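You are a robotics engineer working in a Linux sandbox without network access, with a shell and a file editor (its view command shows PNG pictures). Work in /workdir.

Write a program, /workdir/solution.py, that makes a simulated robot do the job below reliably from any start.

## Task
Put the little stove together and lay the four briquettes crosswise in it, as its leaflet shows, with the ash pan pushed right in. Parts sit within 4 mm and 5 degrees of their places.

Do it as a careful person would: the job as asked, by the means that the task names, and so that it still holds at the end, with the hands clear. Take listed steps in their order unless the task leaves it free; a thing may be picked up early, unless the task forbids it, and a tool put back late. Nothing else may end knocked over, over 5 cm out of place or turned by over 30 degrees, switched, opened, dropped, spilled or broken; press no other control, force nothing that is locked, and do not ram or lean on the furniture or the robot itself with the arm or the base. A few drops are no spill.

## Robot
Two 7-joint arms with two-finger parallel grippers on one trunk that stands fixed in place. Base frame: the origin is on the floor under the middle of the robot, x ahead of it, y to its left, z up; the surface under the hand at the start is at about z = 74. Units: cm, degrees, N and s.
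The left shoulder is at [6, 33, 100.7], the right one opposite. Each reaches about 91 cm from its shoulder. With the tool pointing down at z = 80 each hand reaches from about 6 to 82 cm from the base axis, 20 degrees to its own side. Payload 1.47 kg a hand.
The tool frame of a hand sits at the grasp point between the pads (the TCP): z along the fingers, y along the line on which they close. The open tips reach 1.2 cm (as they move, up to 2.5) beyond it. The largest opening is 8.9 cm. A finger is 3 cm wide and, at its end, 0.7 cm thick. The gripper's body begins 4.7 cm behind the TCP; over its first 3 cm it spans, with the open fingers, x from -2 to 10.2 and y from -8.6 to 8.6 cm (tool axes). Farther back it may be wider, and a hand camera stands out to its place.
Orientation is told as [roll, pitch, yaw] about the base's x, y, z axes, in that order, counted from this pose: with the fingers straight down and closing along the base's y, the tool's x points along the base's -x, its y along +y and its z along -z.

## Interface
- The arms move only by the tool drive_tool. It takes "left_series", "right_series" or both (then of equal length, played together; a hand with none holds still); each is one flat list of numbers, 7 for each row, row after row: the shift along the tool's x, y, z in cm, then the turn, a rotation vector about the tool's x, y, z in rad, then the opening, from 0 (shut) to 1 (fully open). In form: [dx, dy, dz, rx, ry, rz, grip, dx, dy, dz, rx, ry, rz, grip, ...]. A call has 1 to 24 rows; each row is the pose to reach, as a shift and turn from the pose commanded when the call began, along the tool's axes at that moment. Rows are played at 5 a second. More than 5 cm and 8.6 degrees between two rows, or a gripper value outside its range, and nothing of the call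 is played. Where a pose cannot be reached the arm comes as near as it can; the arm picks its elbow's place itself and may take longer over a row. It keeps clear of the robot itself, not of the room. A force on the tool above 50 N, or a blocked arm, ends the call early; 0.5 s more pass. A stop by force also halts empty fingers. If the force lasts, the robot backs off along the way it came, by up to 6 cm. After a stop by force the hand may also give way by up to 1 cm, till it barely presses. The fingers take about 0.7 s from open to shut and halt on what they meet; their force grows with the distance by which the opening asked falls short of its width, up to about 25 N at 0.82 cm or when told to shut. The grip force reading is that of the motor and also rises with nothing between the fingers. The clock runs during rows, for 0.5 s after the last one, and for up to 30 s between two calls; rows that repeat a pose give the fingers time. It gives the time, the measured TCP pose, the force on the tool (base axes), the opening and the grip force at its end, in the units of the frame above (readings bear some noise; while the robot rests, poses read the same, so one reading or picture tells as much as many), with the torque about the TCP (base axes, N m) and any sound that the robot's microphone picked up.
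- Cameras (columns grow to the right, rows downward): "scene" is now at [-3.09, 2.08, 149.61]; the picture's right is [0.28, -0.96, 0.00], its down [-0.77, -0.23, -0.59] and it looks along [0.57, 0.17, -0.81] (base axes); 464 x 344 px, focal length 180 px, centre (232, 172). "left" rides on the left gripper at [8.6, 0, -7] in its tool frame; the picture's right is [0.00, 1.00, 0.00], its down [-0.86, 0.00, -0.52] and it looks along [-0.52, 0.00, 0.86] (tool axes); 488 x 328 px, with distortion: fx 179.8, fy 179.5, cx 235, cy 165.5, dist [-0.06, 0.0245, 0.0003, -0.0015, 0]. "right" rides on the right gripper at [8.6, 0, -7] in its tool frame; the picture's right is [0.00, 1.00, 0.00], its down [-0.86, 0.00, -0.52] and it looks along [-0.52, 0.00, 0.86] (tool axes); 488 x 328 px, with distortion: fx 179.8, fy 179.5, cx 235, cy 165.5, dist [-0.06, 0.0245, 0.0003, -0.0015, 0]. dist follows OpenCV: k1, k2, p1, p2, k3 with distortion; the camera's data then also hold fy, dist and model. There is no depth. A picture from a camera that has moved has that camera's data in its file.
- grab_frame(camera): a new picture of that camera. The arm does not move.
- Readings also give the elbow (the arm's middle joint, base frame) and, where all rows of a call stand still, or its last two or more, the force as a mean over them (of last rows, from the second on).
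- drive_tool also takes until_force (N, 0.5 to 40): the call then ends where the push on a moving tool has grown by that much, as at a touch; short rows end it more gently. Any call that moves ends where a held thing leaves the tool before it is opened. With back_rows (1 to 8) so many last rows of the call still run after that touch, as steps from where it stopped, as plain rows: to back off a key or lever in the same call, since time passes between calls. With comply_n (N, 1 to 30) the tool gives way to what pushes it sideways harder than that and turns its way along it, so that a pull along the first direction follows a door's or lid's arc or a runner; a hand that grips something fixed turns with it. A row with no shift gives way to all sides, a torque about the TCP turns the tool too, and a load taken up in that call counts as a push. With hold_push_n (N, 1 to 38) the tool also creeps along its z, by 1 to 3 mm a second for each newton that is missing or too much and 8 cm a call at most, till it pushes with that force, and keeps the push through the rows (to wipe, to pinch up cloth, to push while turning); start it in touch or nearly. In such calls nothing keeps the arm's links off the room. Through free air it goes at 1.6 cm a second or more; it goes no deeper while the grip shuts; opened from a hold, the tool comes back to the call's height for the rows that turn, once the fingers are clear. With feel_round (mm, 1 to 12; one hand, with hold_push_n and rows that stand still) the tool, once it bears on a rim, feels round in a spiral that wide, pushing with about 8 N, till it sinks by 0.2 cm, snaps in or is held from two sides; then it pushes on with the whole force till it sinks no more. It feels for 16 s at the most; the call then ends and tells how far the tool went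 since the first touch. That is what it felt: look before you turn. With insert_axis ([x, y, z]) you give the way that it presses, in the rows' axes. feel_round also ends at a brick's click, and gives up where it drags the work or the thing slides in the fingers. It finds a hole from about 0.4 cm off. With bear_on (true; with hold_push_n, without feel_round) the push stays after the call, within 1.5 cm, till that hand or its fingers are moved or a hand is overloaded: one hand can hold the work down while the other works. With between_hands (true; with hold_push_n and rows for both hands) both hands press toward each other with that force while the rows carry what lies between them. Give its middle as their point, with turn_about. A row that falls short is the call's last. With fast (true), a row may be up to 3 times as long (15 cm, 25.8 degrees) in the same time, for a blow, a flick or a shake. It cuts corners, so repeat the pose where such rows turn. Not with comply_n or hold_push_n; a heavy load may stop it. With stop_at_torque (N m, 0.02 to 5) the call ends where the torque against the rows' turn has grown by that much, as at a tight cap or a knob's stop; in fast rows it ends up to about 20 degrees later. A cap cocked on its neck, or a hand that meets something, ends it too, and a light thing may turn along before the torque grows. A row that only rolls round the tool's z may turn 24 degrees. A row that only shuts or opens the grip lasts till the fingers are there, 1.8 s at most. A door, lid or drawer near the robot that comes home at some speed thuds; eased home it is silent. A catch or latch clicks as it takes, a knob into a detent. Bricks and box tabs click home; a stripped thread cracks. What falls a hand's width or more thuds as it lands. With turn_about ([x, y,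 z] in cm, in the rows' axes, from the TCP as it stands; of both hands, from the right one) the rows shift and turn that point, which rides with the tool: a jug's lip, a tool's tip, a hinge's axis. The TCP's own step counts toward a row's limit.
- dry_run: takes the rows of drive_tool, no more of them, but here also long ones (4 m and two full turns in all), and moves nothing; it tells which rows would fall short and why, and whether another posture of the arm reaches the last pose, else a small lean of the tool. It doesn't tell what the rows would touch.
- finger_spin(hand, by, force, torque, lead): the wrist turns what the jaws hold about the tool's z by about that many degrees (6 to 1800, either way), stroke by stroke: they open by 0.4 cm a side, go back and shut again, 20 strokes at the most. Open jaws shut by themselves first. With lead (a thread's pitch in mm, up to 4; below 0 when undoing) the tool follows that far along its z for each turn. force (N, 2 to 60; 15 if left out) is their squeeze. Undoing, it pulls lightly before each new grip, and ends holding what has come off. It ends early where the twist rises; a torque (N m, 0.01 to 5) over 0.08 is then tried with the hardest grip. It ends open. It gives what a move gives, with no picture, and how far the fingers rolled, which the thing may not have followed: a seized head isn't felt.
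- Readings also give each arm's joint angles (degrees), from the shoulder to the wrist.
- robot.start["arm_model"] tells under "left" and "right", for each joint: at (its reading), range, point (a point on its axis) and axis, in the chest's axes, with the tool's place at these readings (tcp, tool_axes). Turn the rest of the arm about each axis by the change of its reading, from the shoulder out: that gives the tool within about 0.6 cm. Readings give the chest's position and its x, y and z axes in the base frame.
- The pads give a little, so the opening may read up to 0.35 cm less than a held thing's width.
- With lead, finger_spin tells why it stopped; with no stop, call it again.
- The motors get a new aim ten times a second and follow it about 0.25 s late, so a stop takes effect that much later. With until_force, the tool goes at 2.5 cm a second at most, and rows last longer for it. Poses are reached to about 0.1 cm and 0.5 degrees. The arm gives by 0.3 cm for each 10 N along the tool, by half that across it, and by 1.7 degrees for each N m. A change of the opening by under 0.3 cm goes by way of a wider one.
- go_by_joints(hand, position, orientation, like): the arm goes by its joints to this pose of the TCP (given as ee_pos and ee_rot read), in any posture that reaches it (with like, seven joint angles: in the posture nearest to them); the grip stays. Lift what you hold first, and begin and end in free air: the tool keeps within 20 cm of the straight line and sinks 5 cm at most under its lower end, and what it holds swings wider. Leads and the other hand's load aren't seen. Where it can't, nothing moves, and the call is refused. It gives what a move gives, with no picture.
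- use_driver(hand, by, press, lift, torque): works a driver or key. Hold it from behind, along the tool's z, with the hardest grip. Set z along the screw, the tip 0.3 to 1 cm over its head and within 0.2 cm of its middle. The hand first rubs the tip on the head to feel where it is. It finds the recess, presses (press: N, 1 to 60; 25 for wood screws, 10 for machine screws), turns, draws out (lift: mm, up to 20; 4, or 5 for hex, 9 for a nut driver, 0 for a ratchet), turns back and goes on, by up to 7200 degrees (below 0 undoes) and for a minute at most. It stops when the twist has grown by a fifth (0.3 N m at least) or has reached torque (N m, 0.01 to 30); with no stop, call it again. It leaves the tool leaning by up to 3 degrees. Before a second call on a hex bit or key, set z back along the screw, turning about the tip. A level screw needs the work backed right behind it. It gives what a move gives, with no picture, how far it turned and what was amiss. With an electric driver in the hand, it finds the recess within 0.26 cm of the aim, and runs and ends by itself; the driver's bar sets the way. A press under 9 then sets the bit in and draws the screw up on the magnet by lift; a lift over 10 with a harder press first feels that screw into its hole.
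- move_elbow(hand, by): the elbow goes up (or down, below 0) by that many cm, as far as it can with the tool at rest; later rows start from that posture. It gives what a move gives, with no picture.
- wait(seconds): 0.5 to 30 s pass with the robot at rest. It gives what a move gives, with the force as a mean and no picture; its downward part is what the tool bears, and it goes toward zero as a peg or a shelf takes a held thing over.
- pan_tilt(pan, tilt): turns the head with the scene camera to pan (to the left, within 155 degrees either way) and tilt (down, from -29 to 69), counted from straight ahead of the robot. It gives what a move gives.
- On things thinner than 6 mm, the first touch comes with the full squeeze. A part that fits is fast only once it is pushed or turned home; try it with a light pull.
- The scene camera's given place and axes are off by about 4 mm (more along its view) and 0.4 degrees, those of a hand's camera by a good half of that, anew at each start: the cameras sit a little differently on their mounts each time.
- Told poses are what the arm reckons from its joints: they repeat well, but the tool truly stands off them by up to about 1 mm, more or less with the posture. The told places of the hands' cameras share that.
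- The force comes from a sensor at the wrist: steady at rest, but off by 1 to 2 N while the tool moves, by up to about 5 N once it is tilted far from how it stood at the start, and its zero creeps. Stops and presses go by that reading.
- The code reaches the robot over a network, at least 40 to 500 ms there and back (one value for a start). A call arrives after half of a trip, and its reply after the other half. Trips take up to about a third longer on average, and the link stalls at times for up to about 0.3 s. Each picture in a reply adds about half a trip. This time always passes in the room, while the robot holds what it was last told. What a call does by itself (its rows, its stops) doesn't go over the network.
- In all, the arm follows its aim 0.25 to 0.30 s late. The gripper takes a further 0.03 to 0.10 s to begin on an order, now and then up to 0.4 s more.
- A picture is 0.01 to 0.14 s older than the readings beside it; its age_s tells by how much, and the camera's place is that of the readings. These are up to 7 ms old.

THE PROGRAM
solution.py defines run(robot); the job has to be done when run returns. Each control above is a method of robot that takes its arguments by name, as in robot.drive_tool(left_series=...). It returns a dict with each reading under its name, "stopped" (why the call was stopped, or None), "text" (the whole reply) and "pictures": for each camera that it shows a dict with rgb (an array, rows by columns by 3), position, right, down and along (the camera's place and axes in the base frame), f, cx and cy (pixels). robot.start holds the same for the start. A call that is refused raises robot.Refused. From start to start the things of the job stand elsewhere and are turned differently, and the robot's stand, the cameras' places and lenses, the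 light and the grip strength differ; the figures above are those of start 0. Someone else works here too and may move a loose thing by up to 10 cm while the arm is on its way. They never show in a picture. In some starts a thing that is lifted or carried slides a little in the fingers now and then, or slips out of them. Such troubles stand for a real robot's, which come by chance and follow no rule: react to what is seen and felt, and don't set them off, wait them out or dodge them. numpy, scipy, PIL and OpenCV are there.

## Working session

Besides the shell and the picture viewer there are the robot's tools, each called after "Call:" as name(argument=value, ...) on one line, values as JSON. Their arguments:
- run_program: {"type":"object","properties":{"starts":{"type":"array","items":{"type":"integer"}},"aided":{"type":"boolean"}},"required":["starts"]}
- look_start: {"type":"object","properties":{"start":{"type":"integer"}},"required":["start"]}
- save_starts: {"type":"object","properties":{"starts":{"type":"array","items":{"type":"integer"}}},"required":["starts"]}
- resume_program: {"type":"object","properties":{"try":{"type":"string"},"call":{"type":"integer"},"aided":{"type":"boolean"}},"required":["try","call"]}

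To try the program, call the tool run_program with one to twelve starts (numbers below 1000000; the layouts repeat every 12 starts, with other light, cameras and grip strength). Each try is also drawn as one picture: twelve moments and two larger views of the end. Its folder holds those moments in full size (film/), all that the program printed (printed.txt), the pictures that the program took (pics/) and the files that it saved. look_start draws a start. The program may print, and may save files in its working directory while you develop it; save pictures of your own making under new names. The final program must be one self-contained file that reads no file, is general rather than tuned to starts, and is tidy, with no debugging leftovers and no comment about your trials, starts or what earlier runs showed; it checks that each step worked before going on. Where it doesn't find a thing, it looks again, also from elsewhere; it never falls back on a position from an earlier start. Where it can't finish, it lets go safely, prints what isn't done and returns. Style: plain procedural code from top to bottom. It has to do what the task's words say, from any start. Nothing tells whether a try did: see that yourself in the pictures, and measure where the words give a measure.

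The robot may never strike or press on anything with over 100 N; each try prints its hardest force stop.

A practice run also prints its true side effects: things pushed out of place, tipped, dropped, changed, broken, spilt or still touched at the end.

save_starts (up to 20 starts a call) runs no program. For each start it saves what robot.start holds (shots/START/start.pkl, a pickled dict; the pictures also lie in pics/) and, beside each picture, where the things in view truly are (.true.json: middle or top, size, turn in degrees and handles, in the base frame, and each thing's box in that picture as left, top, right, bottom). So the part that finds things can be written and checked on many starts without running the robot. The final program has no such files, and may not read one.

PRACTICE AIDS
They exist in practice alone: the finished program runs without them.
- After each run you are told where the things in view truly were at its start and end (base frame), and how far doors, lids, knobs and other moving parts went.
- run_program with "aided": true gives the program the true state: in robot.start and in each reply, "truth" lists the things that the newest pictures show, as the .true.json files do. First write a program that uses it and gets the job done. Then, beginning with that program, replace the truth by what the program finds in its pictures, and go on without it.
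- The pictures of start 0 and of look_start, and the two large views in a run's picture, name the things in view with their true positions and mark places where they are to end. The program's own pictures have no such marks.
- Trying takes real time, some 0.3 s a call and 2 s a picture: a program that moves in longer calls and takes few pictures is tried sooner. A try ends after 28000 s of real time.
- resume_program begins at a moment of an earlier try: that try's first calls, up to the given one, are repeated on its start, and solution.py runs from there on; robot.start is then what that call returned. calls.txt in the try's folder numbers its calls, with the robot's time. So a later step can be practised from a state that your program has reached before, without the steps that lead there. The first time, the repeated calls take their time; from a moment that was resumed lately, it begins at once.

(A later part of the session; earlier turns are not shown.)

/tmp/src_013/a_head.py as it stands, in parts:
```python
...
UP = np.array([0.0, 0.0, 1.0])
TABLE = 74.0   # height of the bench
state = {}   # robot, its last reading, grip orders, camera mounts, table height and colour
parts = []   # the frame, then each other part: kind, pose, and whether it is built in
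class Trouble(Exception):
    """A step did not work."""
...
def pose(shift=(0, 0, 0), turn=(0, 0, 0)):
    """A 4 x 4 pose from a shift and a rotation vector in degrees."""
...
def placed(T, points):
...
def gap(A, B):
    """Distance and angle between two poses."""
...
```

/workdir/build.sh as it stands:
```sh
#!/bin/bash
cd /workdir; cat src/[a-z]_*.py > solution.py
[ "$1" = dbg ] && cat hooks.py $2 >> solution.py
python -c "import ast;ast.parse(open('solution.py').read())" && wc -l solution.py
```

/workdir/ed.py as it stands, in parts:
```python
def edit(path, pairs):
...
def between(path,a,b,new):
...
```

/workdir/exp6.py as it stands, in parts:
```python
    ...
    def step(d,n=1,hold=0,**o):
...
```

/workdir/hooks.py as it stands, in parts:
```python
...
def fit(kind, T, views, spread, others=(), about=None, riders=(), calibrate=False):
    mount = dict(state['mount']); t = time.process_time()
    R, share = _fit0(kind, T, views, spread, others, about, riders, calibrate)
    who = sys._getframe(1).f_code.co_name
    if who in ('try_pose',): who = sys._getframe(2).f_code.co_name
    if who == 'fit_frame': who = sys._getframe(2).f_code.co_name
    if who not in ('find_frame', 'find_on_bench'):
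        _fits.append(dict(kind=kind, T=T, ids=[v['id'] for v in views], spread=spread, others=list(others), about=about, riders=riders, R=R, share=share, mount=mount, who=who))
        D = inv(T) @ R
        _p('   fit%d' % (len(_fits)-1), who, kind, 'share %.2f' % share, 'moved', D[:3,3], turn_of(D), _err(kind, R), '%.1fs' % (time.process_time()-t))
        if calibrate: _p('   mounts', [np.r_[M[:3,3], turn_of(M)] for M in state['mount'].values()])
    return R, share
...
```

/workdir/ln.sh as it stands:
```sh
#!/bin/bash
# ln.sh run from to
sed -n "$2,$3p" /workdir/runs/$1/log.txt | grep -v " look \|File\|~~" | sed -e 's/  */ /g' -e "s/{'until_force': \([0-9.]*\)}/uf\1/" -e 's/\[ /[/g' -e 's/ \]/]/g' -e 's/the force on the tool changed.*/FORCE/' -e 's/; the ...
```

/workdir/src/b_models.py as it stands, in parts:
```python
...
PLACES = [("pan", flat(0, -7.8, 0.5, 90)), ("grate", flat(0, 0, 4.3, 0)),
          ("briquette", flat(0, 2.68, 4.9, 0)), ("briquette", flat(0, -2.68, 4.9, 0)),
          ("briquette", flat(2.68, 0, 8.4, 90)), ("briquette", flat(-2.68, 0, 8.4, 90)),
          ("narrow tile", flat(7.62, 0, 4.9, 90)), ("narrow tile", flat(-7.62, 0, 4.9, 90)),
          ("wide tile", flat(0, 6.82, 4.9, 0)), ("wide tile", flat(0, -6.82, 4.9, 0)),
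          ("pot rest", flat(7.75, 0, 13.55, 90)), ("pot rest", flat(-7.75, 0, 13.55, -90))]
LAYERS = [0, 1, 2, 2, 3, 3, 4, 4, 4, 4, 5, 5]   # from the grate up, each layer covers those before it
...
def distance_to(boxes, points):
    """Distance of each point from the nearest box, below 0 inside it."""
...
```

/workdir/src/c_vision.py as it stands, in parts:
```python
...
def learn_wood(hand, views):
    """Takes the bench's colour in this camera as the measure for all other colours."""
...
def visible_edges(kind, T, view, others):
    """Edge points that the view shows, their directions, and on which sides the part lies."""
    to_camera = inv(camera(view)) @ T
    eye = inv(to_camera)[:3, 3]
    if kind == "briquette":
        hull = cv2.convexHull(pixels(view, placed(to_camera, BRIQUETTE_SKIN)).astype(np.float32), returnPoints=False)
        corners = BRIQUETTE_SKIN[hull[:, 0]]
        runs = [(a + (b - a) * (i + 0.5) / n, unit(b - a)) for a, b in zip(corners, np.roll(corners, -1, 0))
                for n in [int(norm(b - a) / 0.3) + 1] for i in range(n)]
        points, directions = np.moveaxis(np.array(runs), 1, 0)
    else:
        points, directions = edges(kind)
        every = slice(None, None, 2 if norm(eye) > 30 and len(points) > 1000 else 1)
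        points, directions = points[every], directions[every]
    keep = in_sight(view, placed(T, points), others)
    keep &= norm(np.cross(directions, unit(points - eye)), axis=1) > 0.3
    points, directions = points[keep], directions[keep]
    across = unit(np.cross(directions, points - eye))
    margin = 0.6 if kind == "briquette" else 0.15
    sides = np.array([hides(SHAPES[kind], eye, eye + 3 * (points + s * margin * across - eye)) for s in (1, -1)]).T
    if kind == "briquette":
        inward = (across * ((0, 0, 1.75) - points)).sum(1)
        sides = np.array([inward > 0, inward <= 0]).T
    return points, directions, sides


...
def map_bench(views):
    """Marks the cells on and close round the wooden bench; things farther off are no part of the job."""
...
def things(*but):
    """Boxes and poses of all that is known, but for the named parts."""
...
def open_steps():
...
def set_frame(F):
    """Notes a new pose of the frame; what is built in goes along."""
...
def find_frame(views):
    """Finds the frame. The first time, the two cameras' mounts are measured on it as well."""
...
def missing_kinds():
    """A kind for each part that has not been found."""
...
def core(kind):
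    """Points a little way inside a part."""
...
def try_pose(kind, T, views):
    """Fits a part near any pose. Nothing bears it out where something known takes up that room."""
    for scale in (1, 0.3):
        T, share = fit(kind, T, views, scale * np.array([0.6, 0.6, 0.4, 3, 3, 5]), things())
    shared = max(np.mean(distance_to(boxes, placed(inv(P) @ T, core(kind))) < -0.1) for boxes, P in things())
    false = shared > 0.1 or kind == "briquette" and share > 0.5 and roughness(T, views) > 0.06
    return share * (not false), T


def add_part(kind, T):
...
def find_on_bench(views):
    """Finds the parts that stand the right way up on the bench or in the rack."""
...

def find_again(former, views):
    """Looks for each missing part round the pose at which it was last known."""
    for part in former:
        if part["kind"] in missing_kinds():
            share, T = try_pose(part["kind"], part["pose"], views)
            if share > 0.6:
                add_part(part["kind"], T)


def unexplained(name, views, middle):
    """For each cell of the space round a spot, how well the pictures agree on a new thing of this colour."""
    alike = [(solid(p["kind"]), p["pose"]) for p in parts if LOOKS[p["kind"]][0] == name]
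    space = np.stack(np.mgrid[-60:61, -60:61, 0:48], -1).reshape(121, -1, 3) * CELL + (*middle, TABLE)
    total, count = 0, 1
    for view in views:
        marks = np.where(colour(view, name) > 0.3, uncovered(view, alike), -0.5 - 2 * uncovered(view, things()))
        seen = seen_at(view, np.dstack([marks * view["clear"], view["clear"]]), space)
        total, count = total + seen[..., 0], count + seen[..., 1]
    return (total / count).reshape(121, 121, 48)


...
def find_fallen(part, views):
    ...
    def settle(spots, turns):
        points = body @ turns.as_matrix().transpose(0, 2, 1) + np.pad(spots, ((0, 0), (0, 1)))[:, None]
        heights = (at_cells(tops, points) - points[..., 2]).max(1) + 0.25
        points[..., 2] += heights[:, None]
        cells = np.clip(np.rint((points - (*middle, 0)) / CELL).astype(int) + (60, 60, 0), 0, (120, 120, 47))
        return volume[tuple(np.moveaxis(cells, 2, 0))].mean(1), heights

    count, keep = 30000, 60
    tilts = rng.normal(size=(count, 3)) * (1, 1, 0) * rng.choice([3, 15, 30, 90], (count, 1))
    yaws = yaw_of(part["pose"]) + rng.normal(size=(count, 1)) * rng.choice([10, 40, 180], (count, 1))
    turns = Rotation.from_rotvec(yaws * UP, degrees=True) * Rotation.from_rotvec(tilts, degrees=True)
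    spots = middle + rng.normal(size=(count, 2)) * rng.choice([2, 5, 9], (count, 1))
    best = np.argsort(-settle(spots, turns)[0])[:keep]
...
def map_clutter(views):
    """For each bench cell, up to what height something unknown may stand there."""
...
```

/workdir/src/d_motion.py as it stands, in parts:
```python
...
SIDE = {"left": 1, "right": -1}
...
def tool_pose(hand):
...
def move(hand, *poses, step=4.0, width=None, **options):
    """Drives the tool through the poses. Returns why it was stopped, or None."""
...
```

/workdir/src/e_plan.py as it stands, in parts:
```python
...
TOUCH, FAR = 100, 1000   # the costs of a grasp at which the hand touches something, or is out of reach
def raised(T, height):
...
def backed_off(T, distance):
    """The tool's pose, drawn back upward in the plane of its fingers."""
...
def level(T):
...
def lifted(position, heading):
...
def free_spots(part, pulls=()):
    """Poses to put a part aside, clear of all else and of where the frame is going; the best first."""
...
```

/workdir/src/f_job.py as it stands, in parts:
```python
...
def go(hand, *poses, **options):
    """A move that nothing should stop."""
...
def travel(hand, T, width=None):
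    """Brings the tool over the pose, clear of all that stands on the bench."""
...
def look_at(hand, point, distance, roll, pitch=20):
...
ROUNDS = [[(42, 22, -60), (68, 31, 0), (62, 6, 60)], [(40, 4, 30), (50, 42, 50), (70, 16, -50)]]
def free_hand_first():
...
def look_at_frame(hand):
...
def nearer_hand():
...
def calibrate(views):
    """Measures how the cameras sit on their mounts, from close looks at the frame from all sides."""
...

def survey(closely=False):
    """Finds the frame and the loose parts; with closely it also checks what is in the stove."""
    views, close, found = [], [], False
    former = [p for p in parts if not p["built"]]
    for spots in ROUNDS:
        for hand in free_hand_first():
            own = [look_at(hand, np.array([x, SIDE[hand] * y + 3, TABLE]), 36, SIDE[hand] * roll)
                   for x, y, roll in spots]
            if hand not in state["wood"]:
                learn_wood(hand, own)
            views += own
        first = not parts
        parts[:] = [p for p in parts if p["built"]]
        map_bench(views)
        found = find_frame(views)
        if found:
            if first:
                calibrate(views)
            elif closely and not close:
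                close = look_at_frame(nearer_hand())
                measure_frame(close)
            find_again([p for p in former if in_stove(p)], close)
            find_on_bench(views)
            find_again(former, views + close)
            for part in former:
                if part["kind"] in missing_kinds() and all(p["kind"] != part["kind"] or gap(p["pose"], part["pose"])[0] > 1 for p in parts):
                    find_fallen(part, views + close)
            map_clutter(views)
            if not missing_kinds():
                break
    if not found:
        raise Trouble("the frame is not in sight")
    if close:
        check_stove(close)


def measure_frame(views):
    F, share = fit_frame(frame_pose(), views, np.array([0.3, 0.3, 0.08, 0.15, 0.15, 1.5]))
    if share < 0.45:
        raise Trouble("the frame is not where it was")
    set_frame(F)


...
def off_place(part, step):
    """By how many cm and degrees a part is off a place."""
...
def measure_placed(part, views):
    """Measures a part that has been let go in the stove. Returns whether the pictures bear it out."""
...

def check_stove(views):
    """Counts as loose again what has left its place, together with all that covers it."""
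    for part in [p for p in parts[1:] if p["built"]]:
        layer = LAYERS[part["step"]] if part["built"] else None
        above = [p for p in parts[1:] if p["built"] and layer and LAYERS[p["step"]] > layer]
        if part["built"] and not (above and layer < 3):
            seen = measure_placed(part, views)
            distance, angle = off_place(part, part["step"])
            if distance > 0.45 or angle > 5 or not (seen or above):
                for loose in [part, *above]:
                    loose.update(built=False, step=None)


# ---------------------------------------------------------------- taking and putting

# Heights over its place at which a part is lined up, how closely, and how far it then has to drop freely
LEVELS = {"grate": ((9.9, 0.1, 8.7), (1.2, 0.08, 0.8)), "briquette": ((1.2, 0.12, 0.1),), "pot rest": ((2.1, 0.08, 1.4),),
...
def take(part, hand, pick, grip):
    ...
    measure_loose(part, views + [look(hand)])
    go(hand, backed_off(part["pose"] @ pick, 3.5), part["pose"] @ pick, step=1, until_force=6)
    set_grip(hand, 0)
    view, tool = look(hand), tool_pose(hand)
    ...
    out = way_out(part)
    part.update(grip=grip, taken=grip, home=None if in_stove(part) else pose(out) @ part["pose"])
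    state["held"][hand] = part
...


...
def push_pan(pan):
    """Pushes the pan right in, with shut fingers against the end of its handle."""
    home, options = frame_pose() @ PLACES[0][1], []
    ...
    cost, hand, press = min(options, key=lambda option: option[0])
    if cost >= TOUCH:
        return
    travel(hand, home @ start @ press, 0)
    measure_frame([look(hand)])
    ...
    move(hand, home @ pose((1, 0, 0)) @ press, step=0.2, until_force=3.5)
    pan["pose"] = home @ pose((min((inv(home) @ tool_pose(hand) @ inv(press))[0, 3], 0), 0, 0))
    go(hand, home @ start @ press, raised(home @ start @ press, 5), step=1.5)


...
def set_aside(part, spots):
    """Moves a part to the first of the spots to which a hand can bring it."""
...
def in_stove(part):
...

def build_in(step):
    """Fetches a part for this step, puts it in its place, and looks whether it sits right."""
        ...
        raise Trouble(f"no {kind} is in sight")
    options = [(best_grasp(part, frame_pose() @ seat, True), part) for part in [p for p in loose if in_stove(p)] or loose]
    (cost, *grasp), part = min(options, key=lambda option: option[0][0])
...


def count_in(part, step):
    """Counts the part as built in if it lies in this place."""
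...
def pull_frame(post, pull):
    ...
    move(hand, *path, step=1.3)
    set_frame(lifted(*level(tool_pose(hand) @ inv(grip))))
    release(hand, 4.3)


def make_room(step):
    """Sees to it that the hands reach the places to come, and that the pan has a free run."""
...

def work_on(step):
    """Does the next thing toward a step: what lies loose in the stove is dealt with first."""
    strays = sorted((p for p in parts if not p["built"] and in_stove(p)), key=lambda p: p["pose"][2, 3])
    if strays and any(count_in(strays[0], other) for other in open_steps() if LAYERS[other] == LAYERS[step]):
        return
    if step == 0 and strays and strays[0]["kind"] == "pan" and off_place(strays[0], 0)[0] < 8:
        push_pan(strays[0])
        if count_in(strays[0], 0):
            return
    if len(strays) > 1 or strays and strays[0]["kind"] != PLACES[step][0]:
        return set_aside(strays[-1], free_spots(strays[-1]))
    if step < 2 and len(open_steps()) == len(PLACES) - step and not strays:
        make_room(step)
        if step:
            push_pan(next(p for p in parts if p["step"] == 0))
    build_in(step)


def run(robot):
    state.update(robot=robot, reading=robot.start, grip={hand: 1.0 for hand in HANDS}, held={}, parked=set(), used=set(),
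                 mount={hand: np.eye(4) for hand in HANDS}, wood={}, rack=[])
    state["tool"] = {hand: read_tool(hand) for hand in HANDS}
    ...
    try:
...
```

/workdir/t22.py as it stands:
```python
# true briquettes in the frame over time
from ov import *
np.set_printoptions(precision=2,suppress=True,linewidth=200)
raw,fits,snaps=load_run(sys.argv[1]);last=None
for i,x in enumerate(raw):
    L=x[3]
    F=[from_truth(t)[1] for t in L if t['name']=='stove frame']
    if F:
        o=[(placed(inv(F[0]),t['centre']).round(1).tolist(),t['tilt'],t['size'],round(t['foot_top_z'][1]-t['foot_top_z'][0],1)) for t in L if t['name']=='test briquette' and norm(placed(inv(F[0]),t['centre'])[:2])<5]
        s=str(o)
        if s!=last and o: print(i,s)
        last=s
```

View /workdir/pics/m.png

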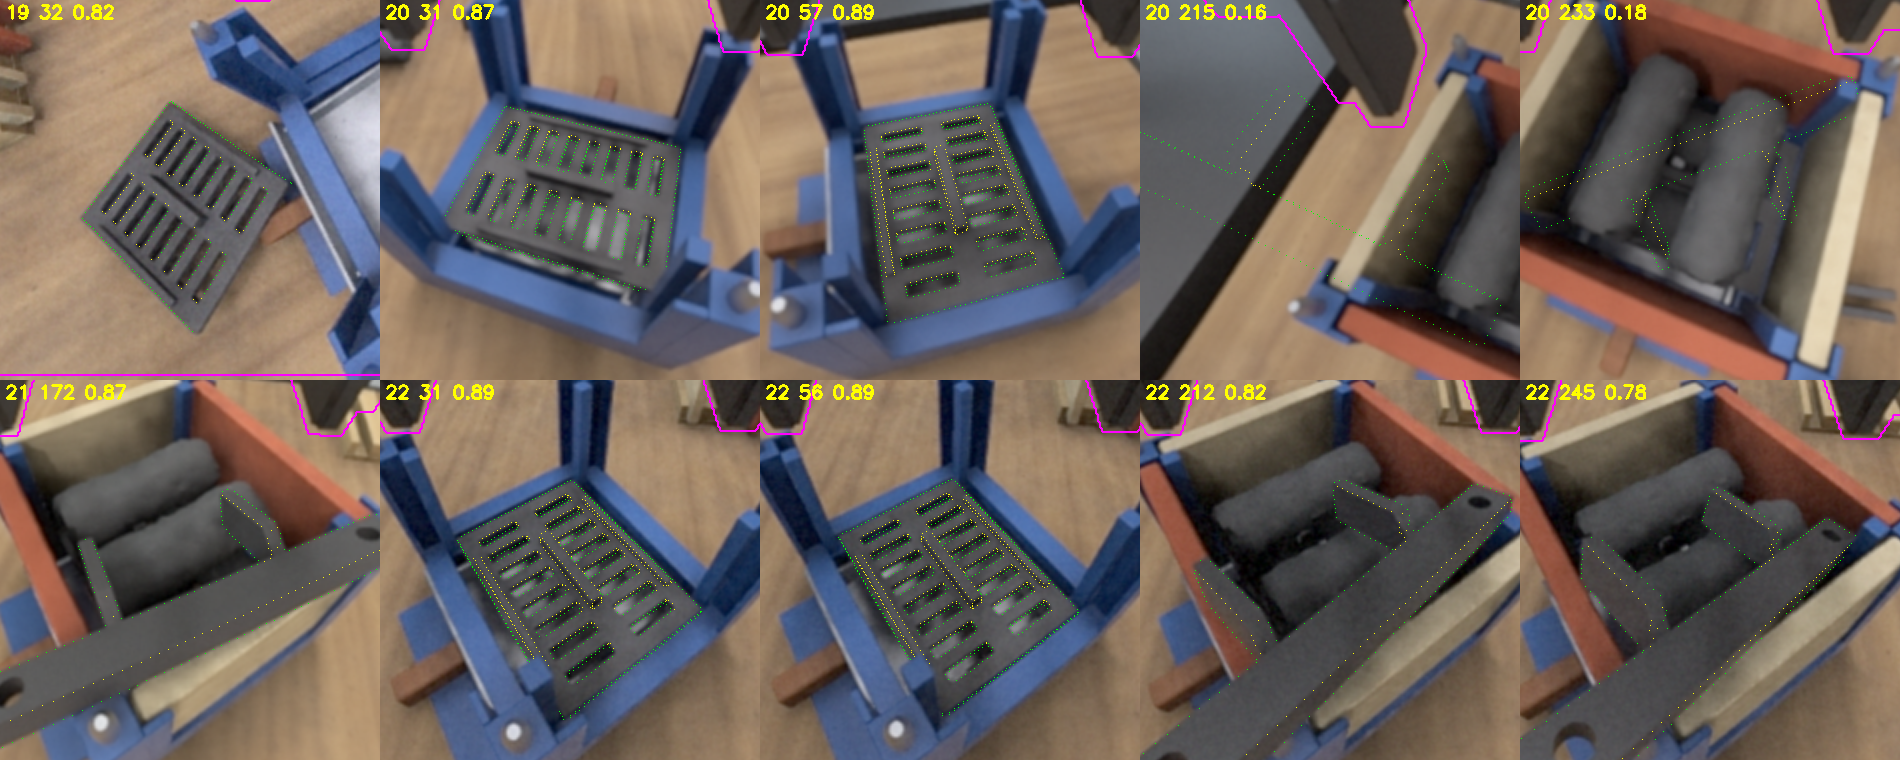

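```bash
cd /workdir && for a in "19 306.4 7" "19 382.9 14" "22 370.7 9" "21 1117.0 8"; do set -- $a; n=$(grep -n "^ *$2 PRINT" runs/016_start$1/log.txt | cut -d: -f1); echo == $1; ./ln.sh 016_start$1 $((n-$3)) $((n-1)) | cut -c1-170; done; grep "off_place" runs/016_start21/log.txt | tail -22 | awk '{printf "%s %s %s %s %s | ", $1,$3,$4,$(NF-1),$NF}'; OMP_NUM_THREADS=1 python t22.py 016_start21 | tail -4 | cut -c1-220
```

```text
== 19
 297.3 fit46 loose pan share 0.80 moved [-0.36 0.25 0.] [-0. -0.01 -0.32] ERR [0.07 0.15 1.5] -0.3 tilt 4.8/10
 297.3 fit47 loose pan share 0.80 moved [0. 0. 0.] [-0. -0.01 -0.02] ERR [0.07 0.15 1.5] -0.4 tilt 4.8/10
 303.4 #115 l 4 uf8 [48.95 8.46 82.42] [0. 9.8 91.5] F [0.2 0. 0.6] op 3.94 
 303.4 fit48 loose pan share 0.76 moved [0.18 -0.11 0.01] [-0. -0.03 0.52] ERR [0.25 0.04 1.53] 0.2 tilt 4.8/10
 303.4 fit49 loose pan share 0.59 moved [-0. -0.01 0.] [0. -0.01 -0.02] ERR [0.25 0.03 1.53] 0.2 tilt 4.8/10
 306.4 #117 l 5 uf6 [48.95 8.31 79.56] [-0.1 9.8 92.] F [0.4 0.2 1.2] op 3.94 stopped in row 5 (left hand): FORCE
== 19
 358.5 #143 r 10 [52.05 -4.64 95.28] [0. 10.2 -30.2] F [0. 0.1 0.1] op 8.87 
 358.5 fit50 frame frame share 0.86 moved [0. -0. -0.01] [-0.02 -0.02 0.13] ERR [0.12 -0.05 0.14] 0.1 tilt 0.0/0
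 358.5 fit51 find_again pan share 0.86 moved [0.06 -0.19 -0.61] [-0.4 -6.69 0.23] ERR [0.46 -0.15 1.03] 0.4 tilt 11.5/12
 358.5 fit52 find_again pan share 0.86 moved [0.01 -0. -0.02] [-0.01 -0.19 0.01] ERR [0.47 -0.15 1.01] 0.4 tilt 11.7/12
 358.5 >> check_stove 
 358.5 found None [('fr', 49.3, -3.1, -178), ('pa', 48.8, 4.9, -88), ('gr', 53.6, 14.5, 31), ('na', 66.8, 29.6, 89), ('na', 70.2, 29.6, 90), ('wi', 73.7, 29.6, 90), ('wi'
 358.5 off_place 0 pan 1.04 11.7
 358.5 off_place 0 pan 1.04 11.7
 358.5 >> push_pan pan
 375.4 #145 r 20 [48.73 12.62 93.84] [0.3 0.2 -177.9] F [-0.2 0.2 0.5] op 0.0 
 375.4 fit53 frame frame share 0.86 moved [-0.02 0.02 0.06] [0.02 0.01 -0.09] ERR [0.1 -0.03 0.2] 0.0 tilt 0.1/0
 382.9 #147 r 11 uf6 [48.78 12.61 78.95] [0.3 0.2 -177.8] F [0. 0.1 1.4] op 0.0 stopped in row 11 (right hand): FORCE
== 22
 362.2 #135 l 19 [55.51 10.94 94.01] [-0.2 2.1 130.7] F [-1. 0.7 -0.6] op 3.05 
 362.2 fit37 loose grate share 0.89 moved [-0. 0.01 -0.01] [-0. 0.02 -0.04] ERR [-0.07 -0.16 0.1] -0.3 tilt 2.2/3
 362.2 fit38 loose grate share 0.89 moved [0. -0. -0.] [-0. 0.02 -0.] ERR [-0.07 -0.17 0.1] -0.3 tilt 2.3/3
 367.0 #137 l 3 uf8 [55.48 10.98 86.17] [-0.2 2. 130.9] F [-1. 0.7 -0.3] op 3.05 
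 367.0 fit39 loose grate share 0.88 moved [0.02 0.02 -0.04] [-0.01 0.05 0.01] ERR [-0.05 -0.14 0.06] -0.3 tilt 2.3/3
 367.0 fit40 loose grate share 0.93 moved [0.01 0.01 -0.02] [-0.01 0.03 0.03] ERR [-0.05 -0.13 0.04] -0.3 tilt 2.3/3
 370.7 #139 l 6 uf6 [55.48 11.07 81.84] [-0.1 2. 130.9] F [-1.2 0.8 0.4] op 3.05 stopped in row 6 (left hand): FORCE
== 21
1112.3 fit195 loose briquette share 0.69 moved [-0.85 -0.1 0.] [0. -0. 0.02] ERR [0.8 0.02 0.48] -0.3 tilt 0.2/30
1112.3 fit196 loose briquette share 0.69 moved [-0. -0. 0.] [0. -0. -0.] ERR [0.81 0.02 0.49] -0.3 tilt 0.2/30
1114.5 #535 r 2 uf8 [52.73 15.39 90.53] [0.1 5. -138.2] F [0.2 1. 1.1] op 4.69 
1114.5 fit197 loose briquette share 0.66 moved [-0.13 0. 0.] [0. -0. 0.02] ERR [0.93 0.02 0.49] -0.3 tilt 0.2/30
1114.5 fit198 loose briquette share 0.57 moved [0. 0. 0.] [-0. -0. 0.] ERR [0.93 0.02 0.49] -0.3 tilt 0.2/30
1117.0 #537 r 5 uf6 [52.88 15.51 87.22] [0. 5. -138.2] F [0.2 0.3 1.5] op 4.65 stopped in row 5 (right hand): FORCE
271.2 0 pan 0.17 0.4 | 496.0 0 pan 0.13 0.2 | 596.2 0 pan 0.20 0.4 | 659.6 1 grate 0.14 0.6 | 706.6 2 briquette 0.05 0.3 | 753.7 3 briquette 0.07 0.1 | 786.7 4 briquette 0.11 0.4 | 818.8 5 briquette 0.05 0.3 | 860.4 6 narrow 0.10 0.3 | 901.5 7 narrow 0.11 0.4 | 936.2 8 wide 0.07 0.4 | 972.9 9 wide 0.08 0.5 | 1054.1 0 pan 0.18 0.6 | 1054.1 7 narrow 0.09 0.5 | 1054.1 6 narrow 0.10 0.3 | 1054.1 8 wide 0.11 0.4 | 1054.1 9 wide 0.15 0.5 | 1054.1 5 briquette 0.02 0.2 | 1054.1 4 briquette 0.84 0.1 | 1054.1 4 wide 8.16 89.8 | 1099.0 4 wide 8.16 89.8 | 114 [([2.7, -0.0, 10.2], 0, [10.0, 3.5, 3.5], 3.5), ([0.1, 2.6, 6.7], 0, [10.0, 3.5, 3.5], 3.5), ([-2.6, -0.0, 11.3], 1, [10.0, 3.5, 3.5], 3.6), ([0.0, -2.6, 6.7], 0, [10.0, 3.5, 3.5], 3.5)]
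115 [([2.7, -0.0, 10.2], 0, [10.0, 3.5, 3.5], 3.5), ([0.1, 2.6, 6.7], 0, [10.0, 3.5, 3.5], 3.5), ([-2.6, -0.0, 10.2], 0, [10.0, 3.5, 3.5], 3.5), ([0.0, -2.6, 6.7], 0, [10.0, 3.5, 3.5], 3.5)]
151 [([1.8, -0.0, 10.2], 30, [10.0, 3.5, 3.5], 4.8), ([0.1, 2.6, 6.7], 0, [10.0, 3.5, 3.5], 3.5), ([-2.6, -0.0, 10.2], 0, [10.0, 3.5, 3.5], 3.5), ([0.0, -2.6, 6.7], 0, [10.0, 3.5, 3.5], 3.5)]
167 [([1.8, -0.0, 10.2], 30, [10.0, 3.5, 3.5], 4.8), ([0.1, 2.6, 6.7], 0, [10.0, 3.5, 3.5], 3.5), ([-2.9, -0.1, 10.2], 0, [10.0, 3.5, 3.5], 3.5), ([0.0, -2.6, 6.7], 0, [10.0, 3.5, 3.5], 3.5)]
```

```bash
cd /workdir && cat > /tmp/e5.py <<'E'
import sys; sys.path.insert(0,'/workdir')
from ed import *
C='/workdir/src/c_vision.py';J='/workdir/src/f_job.py'
between(C,'def find_again(former, views):','def unexplained(','''def still_lost(former):
    """Of the parts known before, one by one those that have not turned up again."""
    for part in former:
        same = [p for p in parts if p["kind"] == part["kind"] and gap(p["pose"], part["pose"])[0] < 1]
        if part["kind"] in missing_kinds() and not same:
            yield part


def find_again(part, views):
    """Looks for a part round the pose at which it was last known."""
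    share, T = try_pose(part["kind"], part["pose"], views)
    if share > 0.6:
        add_part(part["kind"], T)


''')
edit(C,[('rng.choice([3, 15, 30, 90], (count, 1))','rng.choice([3, 10, 20, 30], (count, 1))'),
('''        return volume[tuple(np.moveaxis(cells, 2, 0))].mean(1), heights''','''        return volume[tuple(np.moveaxis(cells, 2, 0))].mean(1) - (turns.apply(UP)[:, 2] < 0.3), heights'''),
('''    shared = max(np.mean(distance_to(boxes, placed(inv(P) @ T, core(kind))) < -0.1) for boxes, P in things())
    false''','''    if kind == "briquette":
        T = T @ pose((0, 0, 1.75), (-np.degrees(np.arctan2(T[2, 1], T[2, 2])), 0, 0)) @ pose((0, 0, -1.75))
    shared = max(np.mean(distance_to(boxes, placed(inv(P) @ T, core(kind))) < -0.1) for boxes, P in things())
    false''')])
between(J,'def survey(closely=False):','def measure_frame(','''def survey(closely=False):
    """Finds the frame and the loose parts; with closely it also checks what is in the stove."""
    views, close, found = [], [], False
    state["lost"] = former = [p for p in parts if not p["built"]] + state["lost"]
    for spots in ROUNDS:
        for hand in free_hand_first():
            own = [look_at(hand, np.array([x, SIDE[hand] * y + 3, TABLE]), 36, SIDE[hand] * roll)
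                   for x, y, roll in spots]
            if hand not in state["wood"]:
                learn_wood(hand, own)
            views += own
        first = not parts
        parts[:] = [p for p in parts if p["built"]]
        map_bench(views)
        found = find_frame(views)
        if not found:
            continue
        if first:
            calibrate(views)
        elif closely and not close:
            close = look_at_frame(nearer_hand())
            measure_frame(close)
        for part in still_lost([p for p in former if in_stove(p)]):
            find_again(part, close)
        find_on_bench(views)
        for search in (find_again, find_fallen):
            for part in still_lost(former):
                search(part, views + close)
        map_clutter(views)
        if not missing_kinds():
            break
    if not found:
        raise Trouble("the frame is not in sight")
    state["lost"] = list(still_lost(former))
    if close:
        check_stove(close)


''')
between(J,'def check_stove(views):','# ---------------------------------------------------------------- taking','''def check_stove(views):
    """Counts as loose again what has left its place, and then also the rests that lie over it."""
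    built = [(p, LAYERS[p["step"]]) for p in parts[1:] if p["built"]]
    layers = {layer for _, layer in built}
    covered = 5 in layers or any(astray(p) for p in parts)
    for part, layer in built:
        if not part["built"] or layer in (1, 2) and layer + 1 in layers:
            continue
        seen = measure_placed(part, views)
        distance, angle = off_place(part, part["step"])
        if distance > 0.45 or angle > 5 or not (seen or covered and layer < 5):
            for loose in [part] + [p for p, above in built if above == 5 and 0 < layer < 5]:
                loose.update(built=False, step=None)


''')
between(J,'def work_on(step):','def run(robot):','''def work_on(step):
    """Does the next thing toward a step. Parts that have gone astray are dealt with first, from the top down."""
    kind = PLACES[step][0]
    strays = sorted(filter(astray, parts), key=lambda p: (p["kind"] != "pan") * placed(p["pose"], core(p["kind"]))[:, 2].mean())
    if strays and any(count_in(strays[0], other) for other in open_steps() if LAYERS[other] == LAYERS[step]):
        return
    if strays and (strays[-1]["kind"] != kind or len(strays) > 1):
        set_aside(strays[-1], free_spots(strays[-1]))
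        return survey(closely=True)
    if strays and kind == "pan" and off_place(strays[0], 0)[0] < 8 and push_pan(strays[0]) and count_in(strays[0], 0):
        return
    if not strays and step < 2 and len(open_steps()) == len(PLACES) - step:
        make_room(step)
        if step == 1 and state.pop("shaken", False):
            push_pan(next(p for p in parts if p["step"] == 0))
    build_in(step)


''')
edit(J,[('''    if cost >= TOUCH:
        return
    travel(hand, home @ start @ press, 0)''','''    if cost >= TOUCH:
        return False
    travel(hand, home @ start @ press, 0)'''),
('''    pan["pose"] = home @ pose((min((inv(home) @ tool_pose(hand) @ inv(press))[0, 3], 0), 0, 0))
    go(hand, home @ start @ press, raised(home @ start @ press, 5), step=1.5)
''','''    reached = (inv(home) @ tool_pose(hand) @ inv(press))[0, 3]
    go(hand, home @ start @ press, raised(home @ start @ press, 5), step=1.5)
    if reached > 0.6:
        raise Trouble("the fingers missed the pan's handle")
    pan["pose"] = home @ pose((min(reached, 0), 0, 0))
    return True
'''),
('against the end of its handle."""','against the end of its handle. Returns whether a hand got at it."""'),
('''    set_frame(lifted(*level(tool_pose(hand) @ inv(grip))))
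''','''    set_frame(lifted(*level(tool_pose(hand) @ inv(grip))))
    state["shaken"] = True
'''),
('wood={}, rack=[])','wood={}, rack=[], lost=[])'),
('''def build_in(step):''','''def astray(part):
    """Whether a loose part lies in the stove, or on something else than the bench or the rack."""
    return not part["built"] and (in_stove(part) or part["pose"][2, 3] > TABLE + 1.3 or part["pose"][2, 2] < 0.995)


def build_in(step):'''),
('for part in [p for p in loose if in_stove(p)] or loose]','for part in list(filter(astray, loose)) or loose]'),
('home=None if in_stove(part) else','home=None if astray(part) else'),
('''    go(hand, backed_off(part["pose"] @ pick, 3.5), part["pose"] @ pick, step=1, until_force=6)
''','''    if move(hand, backed_off(part["pose"] @ pick, 3.5), part["pose"] @ pick, step=1, until_force=6):
        if gap(tool_pose(hand), part["pose"] @ pick)[0] > 0.45:
            raise Trouble(f"the fingers met something on their way to the {kind}")
        go(hand, raised(state["aim"][hand], 0.1))
''')])
edit('/workdir/dev.py',[("rack=[])","rack=[],lost=[])")])
edit('/workdir/hooks.py',[("if who in ('try_pose',): who = sys._getframe(2).f_code.co_name","if who == 'try_pose': who = sys._getframe(2).f_code.co_name.replace('<genexpr>', 'find_fallen')")])
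E
python /tmp/e5.py; ./build.sh dbg
```

```text
1662 solution.py
```

Call:
run_program(starts=[23,24,25,26,27,28,29,30], aided=true)

```text
start 23: the program ran to its end; ended at 1183 s after 594 calls; force stops 0; side effects: none; picture: runs/017_start23/film.png
truly, at the start (base frame, cm): stove frame middle [67.4, 18.4, 81.5], turned -170.0 degrees; ash pan middle [47.1, 22.8, 75.8], turned 164.0 degrees; grate middle [52.9, 40.4, 74.8], turned -4.0 degrees; test briquette middle [72.5, -1.9, 75.7], turned 8.0 degrees; test briquette middle [71.2, -10.0, 75.7], turned 171.0 degrees; test briquette middle [72.3, -16.1, 75.7], turned 1.0 degrees; test briquette middle [69.7, -23.2, 75.7], turned 169.0 degrees; narrow clay tile middle [66.2, 38.3, 79.0], turned -89.0 degrees; narrow clay tile middle [69.6, 38.4, 79.0], turned -89.0 degrees; wide clay tile middle [73.0, 38.5, 79.0], turned -89.0 degrees; wide clay tile middle [76.4, 38.6, 79.0], turned -89.0 degrees; pot rest middle [41.0, 1.6, 75.0], turned 148.0 degrees; pot rest middle [56.1, -15.9, 75.0], turned 2.0 degrees; wrapped briquette middle [42.0, 73.7, 75.9], turned 4.0 degrees; wrapped briquette middle [42.0, 81.1, 75.9], turned 2.0 degrees; firelighter box middle [58.0, 73.5, 75.5], turned -2.0 degrees
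truly, at the end (base frame, cm): stove frame middle [35.9, 22.2, 81.5], turned -46.0 degrees; ash pan middle [34.5, 20.8, 76.3], turned -46.0 degrees; grate middle [37.2, 23.4, 79.2], turned -47.0 degrees; test briquette middle [39.2, 25.2, 80.7], turned -46.0 degrees; test briquette middle [38.9, 21.4, 84.2], turned -136.0 degrees; test briquette middle [35.3, 25.4, 84.2], turned 43.0 degrees; test briquette middle [35.2, 21.6, 80.7], turned -46.0 degrees; narrow clay tile middle [42.4, 17.9, 83.2], turned 43.0 degrees; narrow clay tile middle [31.9, 29.0, 83.2], turned 43.0 degrees; wide clay tile middle [42.0, 28.0, 83.2], turned -46.0 degrees; wide clay tile middle [32.3, 18.6, 83.2], turned 134.0 degrees; pot rest middle [33.2, 27.5, 88.6], turned 134.0 degrees; pot rest middle [41.1, 19.3, 88.6], turned -47.0 degrees; guide plate middle [51.3, -59.0, 75.7], turned -90.0 degrees; plate rest middle [51.3, -59.0, 74.6], turned -90.0 degrees; wrapped briquette middle [42.0, 73.7, 75.9], turned 4.0 degrees
The stove is together.

start 24: the program ran to its end; ended at 803 s after 401 calls; force stops 0; side effects: none; picture: runs/017_start24/film.png
truly, at the start (base frame, cm): stove frame middle [67.8, -1.0, 81.5], turned -95.0 degrees; ash pan middle [43.0, 5.4, 75.8], turned -88.0 degrees; grate middle [53.6, 32.6, 74.8], turned 162.0 degrees; test briquette middle [74.2, -14.2, 75.7], turned 6.0 degrees; test briquette middle [72.5, -20.2, 75.7], turned -176.0 degrees; test briquette middle [72.0, -25.9, 75.7], turned 0.0 degrees; test briquette middle [74.7, -32.4, 75.7], turned -170.0 degrees; narrow clay tile middle [66.9, 29.5, 79.0], turned -90.0 degrees; narrow clay tile middle [70.3, 29.5, 79.0], turned -90.0 degrees; wide clay tile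 middle [73.7, 29.5, 79.0], turned -90.0 degrees; wide clay tile middle [77.1, 29.5, 79.0], turned -90.0 degrees; pot rest middle [41.2, -17.4, 75.0], turned -117.0 degrees; pot rest middle [61.8, -23.7, 75.0], turned -176.0 degrees; address label middle [59.5, 75.5, 81.5], turned -90.0 degrees; wrapped briquette middle [42.0, 63.7, 75.9], turned 4.0 degrees; wrapped briquette middle [42.0, 71.1, 75.9], turned 2.0 degrees
truly, at the end (base frame, cm): stove frame middle [57.0, 4.7, 81.5], turned -72.0 degrees; ash pan middle [55.1, 4.0, 76.3], turned -72.0 degrees; grate middle [58.7, 5.2, 79.2], turned 108.0 degrees; test briquette middle [59.4, 2.7, 84.2], turned 18.0 degrees; test briquette middle [56.3, 4.4, 80.7], turned 108.0 degrees; test briquette middle [61.1, 6.2, 80.7], turned 108.0 degrees; test briquette middle [57.7, 7.8, 84.2], turned -162.0 degrees; narrow clay tile middle [61.1, -2.0, 83.2], turned 18.0 degrees; narrow clay tile middle [56.3, 12.5, 83.2], turned 18.0 degrees; wide clay tile middle [65.2, 7.4, 83.2], turned -72.0 degrees; wide clay tile middle [52.2, 3.0, 83.2], turned -72.0 degrees; pot rest middle [60.4, -0.1, 88.6], turned -72.0 degrees; pot rest middle [56.8, 10.7, 88.6], turned 108.0 degrees; wrapped briquette middle [42.0, 63.7, 75.9], turned 4.0 degrees; ejector disc middle [50.0, -49.5, 74.8], turned -90.0 degrees; wrapped briquette middle [42.0, 71.1, 75.9], turned 2.0 degrees
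The stove is together.

start 25: the program ran to its end; ended at 676 s after 349 calls; force stops 0; side effects: none; picture: runs/017_start25/film.png
truly, at the start (base frame, cm): stove frame middle [63.5, 8.5, 81.5], turned -87.0 degrees; ash pan middle [41.7, 25.3, 75.8], turned -79.0 degrees; grate middle [46.4, 46.9, 74.8], turned -16.0 degrees; test briquette middle [72.8, -4.5, 75.7], turned -3.0 degrees; test briquette middle [71.6, -10.3, 75.7], turned -179.0 degrees; test briquette middle [72.1, -16.2, 75.7], turned -5.0 degrees; test briquette middle [74.6, -22.7, 75.7], turned -171.0 degrees; narrow clay tile middle [65.5, 36.0, 79.0], turned -76.0 degrees; narrow clay tile middle [68.8, 36.8, 79.0], turned -76.0 degrees; wide clay tile middle [72.2, 37.6, 79.0], turned -76.0 degrees; wide clay tile middle [75.5, 38.4, 79.0], turned -76.0 degrees; pot rest middle [47.1, -11.4, 75.0], turned 22.0 degrees; pot rest middle [60.1, -14.1, 75.0], turned -167.0 degrees; wrapped briquette middle [42.0, 73.7, 75.9], turned 4.0 degrees; ejector disc middle [50.5, -31.5, 74.8], turned -90.0 degrees; press pipe middle [58.5, -30.5, 77.7], turned -90.0 degrees
truly, at the end (base frame, cm): stove frame middle [50.4, 11.9, 81.5], turned -57.0 degrees; ash pan middle [48.8, 10.7, 76.3], turned -57.0 degrees; grate middle [51.9, 12.9, 79.2], turned -57.0 degrees; test briquette middle [54.2, 14.3, 80.7], turned -56.0 degrees; test briquette middle [53.2, 10.7, 84.2], turned -147.0 degrees; test briquette middle [49.7, 11.4, 80.7], turned -57.0 degrees; test briquette middle [50.4, 15.1, 84.2], turned -146.0 degrees; narrow clay tile middle [56.1, 6.5, 83.2], turned 33.0 degrees; narrow clay tile middle [47.8, 19.2, 83.2], turned 33.0 degrees; wide clay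 tile middle [57.6, 16.6, 83.2], turned -57.0 degrees; wide clay tile middle [46.1, 9.2, 83.2], turned -57.0 degrees; pot rest middle [55.0, 8.1, 88.6], turned -57.0 degrees; pot rest middle [48.7, 17.6, 88.6], turned 123.0 degrees; guide plate middle [51.3, -59.0, 75.7], turned -90.0 degrees; plate rest middle [51.3, -59.0, 74.6], turned -90.0 degrees; wrapped briquette middle [42.0, 73.7, 75.9], turned 4.0 degrees
The stove is together.

start 26: the program ran to its end; ended at 863 s after 418 calls; force stops 0; side effects: none; picture: runs/017_start26/film.png
truly, at the start (base frame, cm): stove frame middle [65.8, 10.5, 81.5], turned -91.0 degrees; ash pan middle [42.8, 14.8, 75.8], turned -89.0 degrees; grate middle [32.1, 32.0, 74.8], turned -167.0 degrees; test briquette middle [71.9, -3.6, 75.7], turned -2.0 degrees; test briquette middle [73.3, -9.4, 75.7], turned 179.0 degrees; test briquette middle [73.0, -15.3, 75.7], turned 3.0 degrees; test briquette middle [70.8, -24.4, 75.7], turned -178.0 degrees; narrow clay tile middle [60.3, 37.3, 79.0], turned -108.0 degrees; narrow clay tile middle [63.5, 36.3, 79.0], turned -108.0 degrees; wide clay tile middle [66.8, 35.3, 79.0], turned -108.0 degrees; wide clay tile middle [70.0, 34.3, 79.0], turned -108.0 degrees; pot rest middle [33.8, -1.0, 75.0], turned 52.0 degrees; pot rest middle [58.1, -9.3, 75.0], turned 150.0 degrees; press pipe middle [58.5, -30.5, 77.7], turned -90.0 degrees; ejector disc middle [50.5, -31.5, 74.8], turned -90.0 degrees; ejector disc middle [50.0, -39.5, 74.8], turned -90.0 degrees
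truly, at the end (base frame, cm): stove frame middle [52.8, 11.1, 81.5], turned -47.0 degrees; ash pan middle [51.4, 9.7, 76.3], turned -47.0 degrees; grate middle [54.2, 12.2, 79.2], turned 133.0 degrees; test briquette middle [56.1, 14.0, 80.7], turned -47.0 degrees; test briquette middle [52.3, 14.3, 84.2], turned -137.0 degrees; test briquette middle [56.0, 10.3, 84.2], turned 43.0 degrees; test briquette middle [52.2, 10.5, 80.7], turned -47.0 degrees; narrow clay tile middle [59.3, 6.7, 83.2], turned -137.0 degrees; narrow clay tile middle [49.0, 17.9, 83.2], turned -137.0 degrees; wide clay tile middle [59.1, 16.8, 83.2], turned 133.0 degrees; wide clay tile middle [49.1, 7.7, 83.2], turned 133.0 degrees; pot rest middle [57.9, 8.1, 88.6], turned -47.0 degrees; pot rest middle [50.2, 16.5, 88.6], turned 133.0 degrees; guide plate middle [51.3, -59.0, 75.7], turned -90.0 degrees; plate rest middle [51.3, -59.0, 74.6], turned -90.0 degrees; wrapped briquette middle [42.0, 73.7, 75.9], turned 4.0 degrees
The stove is together.

start 27: the program ran to its end; ended at 1756 s after 671 calls; force stops 0; side effects: none; picture: runs/017_start27/film.png
truly, at the start (base frame, cm): stove frame middle [66.2, 2.8, 81.5], turned -89.0 degrees; ash pan middle [39.3, 14.8, 75.8], turned -48.0 degrees; grate middle [50.9, 39.8, 74.8], turned 165.0 degrees; test briquette middle [72.0, -9.3, 75.7], turned 0.0 degrees; test briquette middle [72.9, -14.9, 75.7], turned 175.0 degrees; test briquette middle [75.6, -20.7, 75.7], turned 2.0 degrees; test briquette middle [71.4, -27.6, 75.7], turned -170.0 degrees; narrow clay tile middle [64.7, 25.3, 79.0], turned -67.0 degrees; narrow clay tile middle [67.8, 26.7, 79.0], turned -67.0 degrees; wide clay tile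 middle [70.9, 28.0, 79.0], turned -67.0 degrees; wide clay tile middle [74.1, 29.4, 79.0], turned -67.0 degrees; pot rest middle [42.6, -8.4, 75.0], turned 93.0 degrees; pot rest middle [58.2, -16.8, 75.0], turned -161.0 degrees; wrapped briquette middle [42.0, 68.7, 75.9], turned 4.0 degrees; wrapped briquette middle [42.0, 76.1, 75.9], turned 2.0 degrees; address label middle [59.5, 80.5, 81.5], turned -90.0 degrees
truly, at the end (base frame, cm): stove frame middle [50.4, 11.4, 81.5], turned -68.0 degrees; ash pan middle [48.6, 10.7, 76.3], turned -68.0 degrees; grate middle [52.0, 11.9, 79.2], turned 112.0 degrees; test briquette middle [49.8, 10.6, 80.7], turned 112.0 degrees; test briquette middle [72.9, -14.9, 75.7], turned 175.0 degrees; test briquette middle [75.6, -20.7, 75.7], turned 2.0 degrees; test briquette middle [54.2, 13.0, 80.8], turned 112.0 degrees; narrow clay tile middle [64.7, 25.3, 79.0], turned -67.0 degrees; narrow clay tile middle [67.8, 26.7, 79.0], turned -67.0 degrees; wide clay tile middle [70.9, 28.0, 79.0], turned -67.0 degrees; wide clay tile middle [74.1, 29.4, 79.0], turned -67.0 degrees; pot rest middle [42.6, -8.4, 75.0], turned 93.0 degrees; pot rest middle [58.2, -16.8, 75.0], turned -161.0 degrees; wrapped briquette middle [42.0, 68.7, 75.9], turned 4.0 degrees; guide plate middle [51.3, -64.0, 75.7], turned -90.0 degrees; ejector disc middle [50.0, -44.5, 74.8], turned -90.0 degrees
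Not in place: briquette, briquette, briquette, narrow tile, narrow tile, wide tile, wide tile, pot rest, pot rest

start 28: the program ran to its end; ended at 743 s after 395 calls; force stops 0; side effects: none; picture: runs/017_start28/film.png
truly, at the start (base frame, cm): stove frame middle [66.5, -1.3, 81.5], turned -96.0 degrees; ash pan middle [43.6, 17.7, 75.8], turned 141.0 degrees; grate middle [53.1, 39.4, 74.8], turned 7.0 degrees; test briquette middle [72.0, -14.3, 75.7], turned 0.0 degrees; test briquette middle [72.2, -20.3, 75.7], turned 176.0 degrees; test briquette middle [74.1, -26.0, 75.7], turned 3.0 degrees; test briquette middle [70.9, -33.6, 75.7], turned -173.0 degrees; narrow clay tile middle [66.2, 30.2, 79.0], turned -91.0 degrees; narrow clay tile middle [69.6, 30.1, 79.0], turned -91.0 degrees; wide clay tile middle [73.0, 30.0, 79.0], turned -91.0 degrees; wide clay tile middle [76.4, 29.9, 79.0], turned -91.0 degrees; pot rest middle [37.0, -15.4, 75.0], turned 104.0 degrees; pot rest middle [53.6, -22.2, 75.0], turned 172.0 degrees; ejector disc middle [50.5, -41.5, 74.8], turned -90.0 degrees; press pipe middle [58.5, -40.5, 77.7], turned -90.0 degrees; ejector disc middle [50.0, -49.5, 74.8], turned -90.0 degrees
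truly, at the end (base frame, cm): stove frame middle [56.7, 3.9, 81.5], turned -73.0 degrees; ash pan middle [54.9, 3.3, 76.3], turned -73.0 degrees; grate middle [58.4, 4.4, 79.2], turned -73.0 degrees; test briquette middle [55.9, 3.8, 80.7], turned 107.0 degrees; test briquette middle [59.0, 1.8, 84.2], turned -163.0 degrees; test briquette middle [57.7, 7.0, 84.2], turned 17.0 degrees; test briquette middle [60.9, 5.3, 80.7], turned -73.0 degrees; narrow clay tile middle [60.7, -2.9, 83.2], turned 17.0 degrees; narrow clay tile middle [56.2, 11.8, 83.2], turned 17.0 degrees; wide clay tile middle [64.9, 6.4, 83.2], turned 107.0 degrees; wide clay tile middle [51.9, 2.4, 83.2], turned -73.0 degrees; pot rest middle [56.7, 9.9, 88.6], turned 107.0 degrees; pot rest middle [60.1, -1.0, 88.6], turned -73.0 degrees; wrapped briquette middle [42.0, 63.7, 75.9], turned 4.0 degrees; ejector disc middle [50.0, -49.5, 74.8], turned -90.0 degrees; wrapped briquette middle [42.0, 71.1, 75.9], turned 2.0 degrees
The stove is together.

start 29: the program ran to its end; ended at 763 s after 389 calls; force stops 0; side effects: none; picture: runs/017_start29/film.png
truly, at the start (base frame, cm): stove frame middle [67.5, -1.2, 81.5], turned -93.0 degrees; ash pan middle [45.8, 14.1, 75.8], turned -99.0 degrees; grate middle [43.6, 34.2, 74.8], turned -155.0 degrees; test briquette middle [73.6, -14.7, 75.7], turned 3.0 degrees; test briquette middle [70.2, -20.2, 75.7], turned -178.0 degrees; test briquette middle [72.0, -25.9, 75.7], turned 0.0 degrees; test briquette middle [59.7, -29.6, 75.7], turned -169.0 degrees; narrow clay tile middle [66.9, 29.5, 79.0], turned -90.0 degrees; narrow clay tile middle [70.3, 29.5, 79.0], turned -90.0 degrees; wide clay tile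 middle [73.7, 29.5, 79.0], turned -90.0 degrees; wide clay tile middle [77.1, 29.5, 79.0], turned -90.0 degrees; pot rest middle [43.4, -2.8, 75.0], turned -66.0 degrees; pot rest middle [48.8, -25.8, 75.0], turned -8.0 degrees; press pipe middle [58.5, -40.5, 77.7], turned -90.0 degrees; press pipe middle [66.5, -40.0, 77.7], turned -90.0 degrees; ejector disc middle [50.5, -41.5, 74.8], turned -90.0 degrees
truly, at the end (base frame, cm): stove frame middle [48.7, 13.6, 81.5], turned -69.0 degrees; ash pan middle [46.9, 12.9, 76.3], turned -69.0 degrees; grate middle [50.4, 14.2, 79.2], turned 111.0 degrees; test briquette middle [49.3, 16.7, 84.2], turned 22.0 degrees; test briquette middle [51.3, 11.8, 84.2], turned -159.0 degrees; test briquette middle [47.7, 13.3, 80.7], turned -69.0 degrees; test briquette middle [52.7, 15.1, 80.7], turned -69.0 degrees; narrow clay tile middle [53.1, 7.2, 83.2], turned 21.0 degrees; narrow clay tile middle [47.7, 21.4, 83.2], turned 21.0 degrees; wide clay tile middle [56.8, 16.7, 83.2], turned 111.0 degrees; wide clay tile middle [44.0, 11.8, 83.2], turned -69.0 degrees; pot rest middle [52.4, 9.0, 88.6], turned -69.0 degrees; pot rest middle [48.3, 19.5, 88.6], turned 111.0 degrees; wrapped briquette middle [42.0, 63.7, 75.9], turned 4.0 degrees; ejector disc middle [50.0, -49.5, 74.8], turned -90.0 degrees; wrapped briquette middle [42.0, 71.1, 75.9], turned 2.0 degrees
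The stove is together.

start 30: the program ran to its end; ended at 1850 s after 826 calls; force stops 0; side effects: none; picture: runs/017_start30/film.png
truly, at the start (base frame, cm): stove frame middle [65.3, 9.0, 81.5], turned -90.0 degrees; ash pan middle [54.7, 27.0, 75.8], turned -90.0 degrees; grate middle [49.3, 45.7, 74.8], turned 134.0 degrees; test briquette middle [64.8, -3.9, 75.7], turned -11.0 degrees; test briquette middle [73.1, -13.3, 75.7], turned -109.0 degrees; test briquette middle [60.1, -18.7, 75.7], turned -81.0 degrees; test briquette middle [72.0, -21.7, 75.7], turned -180.0 degrees; narrow clay tile middle [66.9, 39.5, 79.0], turned -90.0 degrees; narrow clay tile middle [70.3, 39.5, 79.0], turned -90.0 degrees; wide clay tile middle [73.7, 39.5, 79.0], turned -90.0 degrees; wide clay tile middle [77.1, 39.5, 79.0], turned -90.0 degrees; pot rest middle [48.8, -15.3, 75.0], turned 28.0 degrees; pot rest middle [39.2, 7.0, 75.0], turned -19.0 degrees; press pipe middle [58.5, -30.5, 77.7], turned -90.0 degrees; wrapped briquette middle [42.0, 73.7, 75.9], turned 4.0 degrees; ejector disc middle [50.5, -31.5, 74.8], turned -90.0 degrees
truly, at the end (base frame, cm): stove frame middle [51.0, 12.7, 81.5], turned -57.0 degrees; ash pan middle [49.4, 11.5, 76.3], turned -57.0 degrees; grate middle [52.5, 13.6, 79.2], turned 124.0 degrees; test briquette middle [54.6, 15.1, 80.7], turned -57.0 degrees; test briquette middle [50.2, 12.1, 80.7], turned -57.0 degrees; test briquette middle [53.9, 11.4, 84.2], turned -146.0 degrees; test briquette middle [51.0, 15.8, 84.2], turned -146.0 degrees; narrow clay tile middle [56.7, 7.4, 83.2], turned 34.0 degrees; narrow clay tile middle [48.3, 20.0, 83.2], turned 34.0 degrees; wide clay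 tile middle [58.2, 17.4, 83.2], turned 124.0 degrees; wide clay tile middle [46.7, 9.9, 83.2], turned -56.0 degrees; pot rest middle [55.6, 8.9, 88.6], turned -57.0 degrees; pot rest middle [43.3, 5.9, 75.3], turned -146.0 degrees; guide plate middle [51.3, -59.0, 75.7], turned -90.0 degrees; plate rest middle [51.3, -59.0, 74.6], turned -90.0 degrees; wrapped briquette middle [42.0, 73.7, 75.9], turned 4.0 degrees
Not in place: pot rest
```

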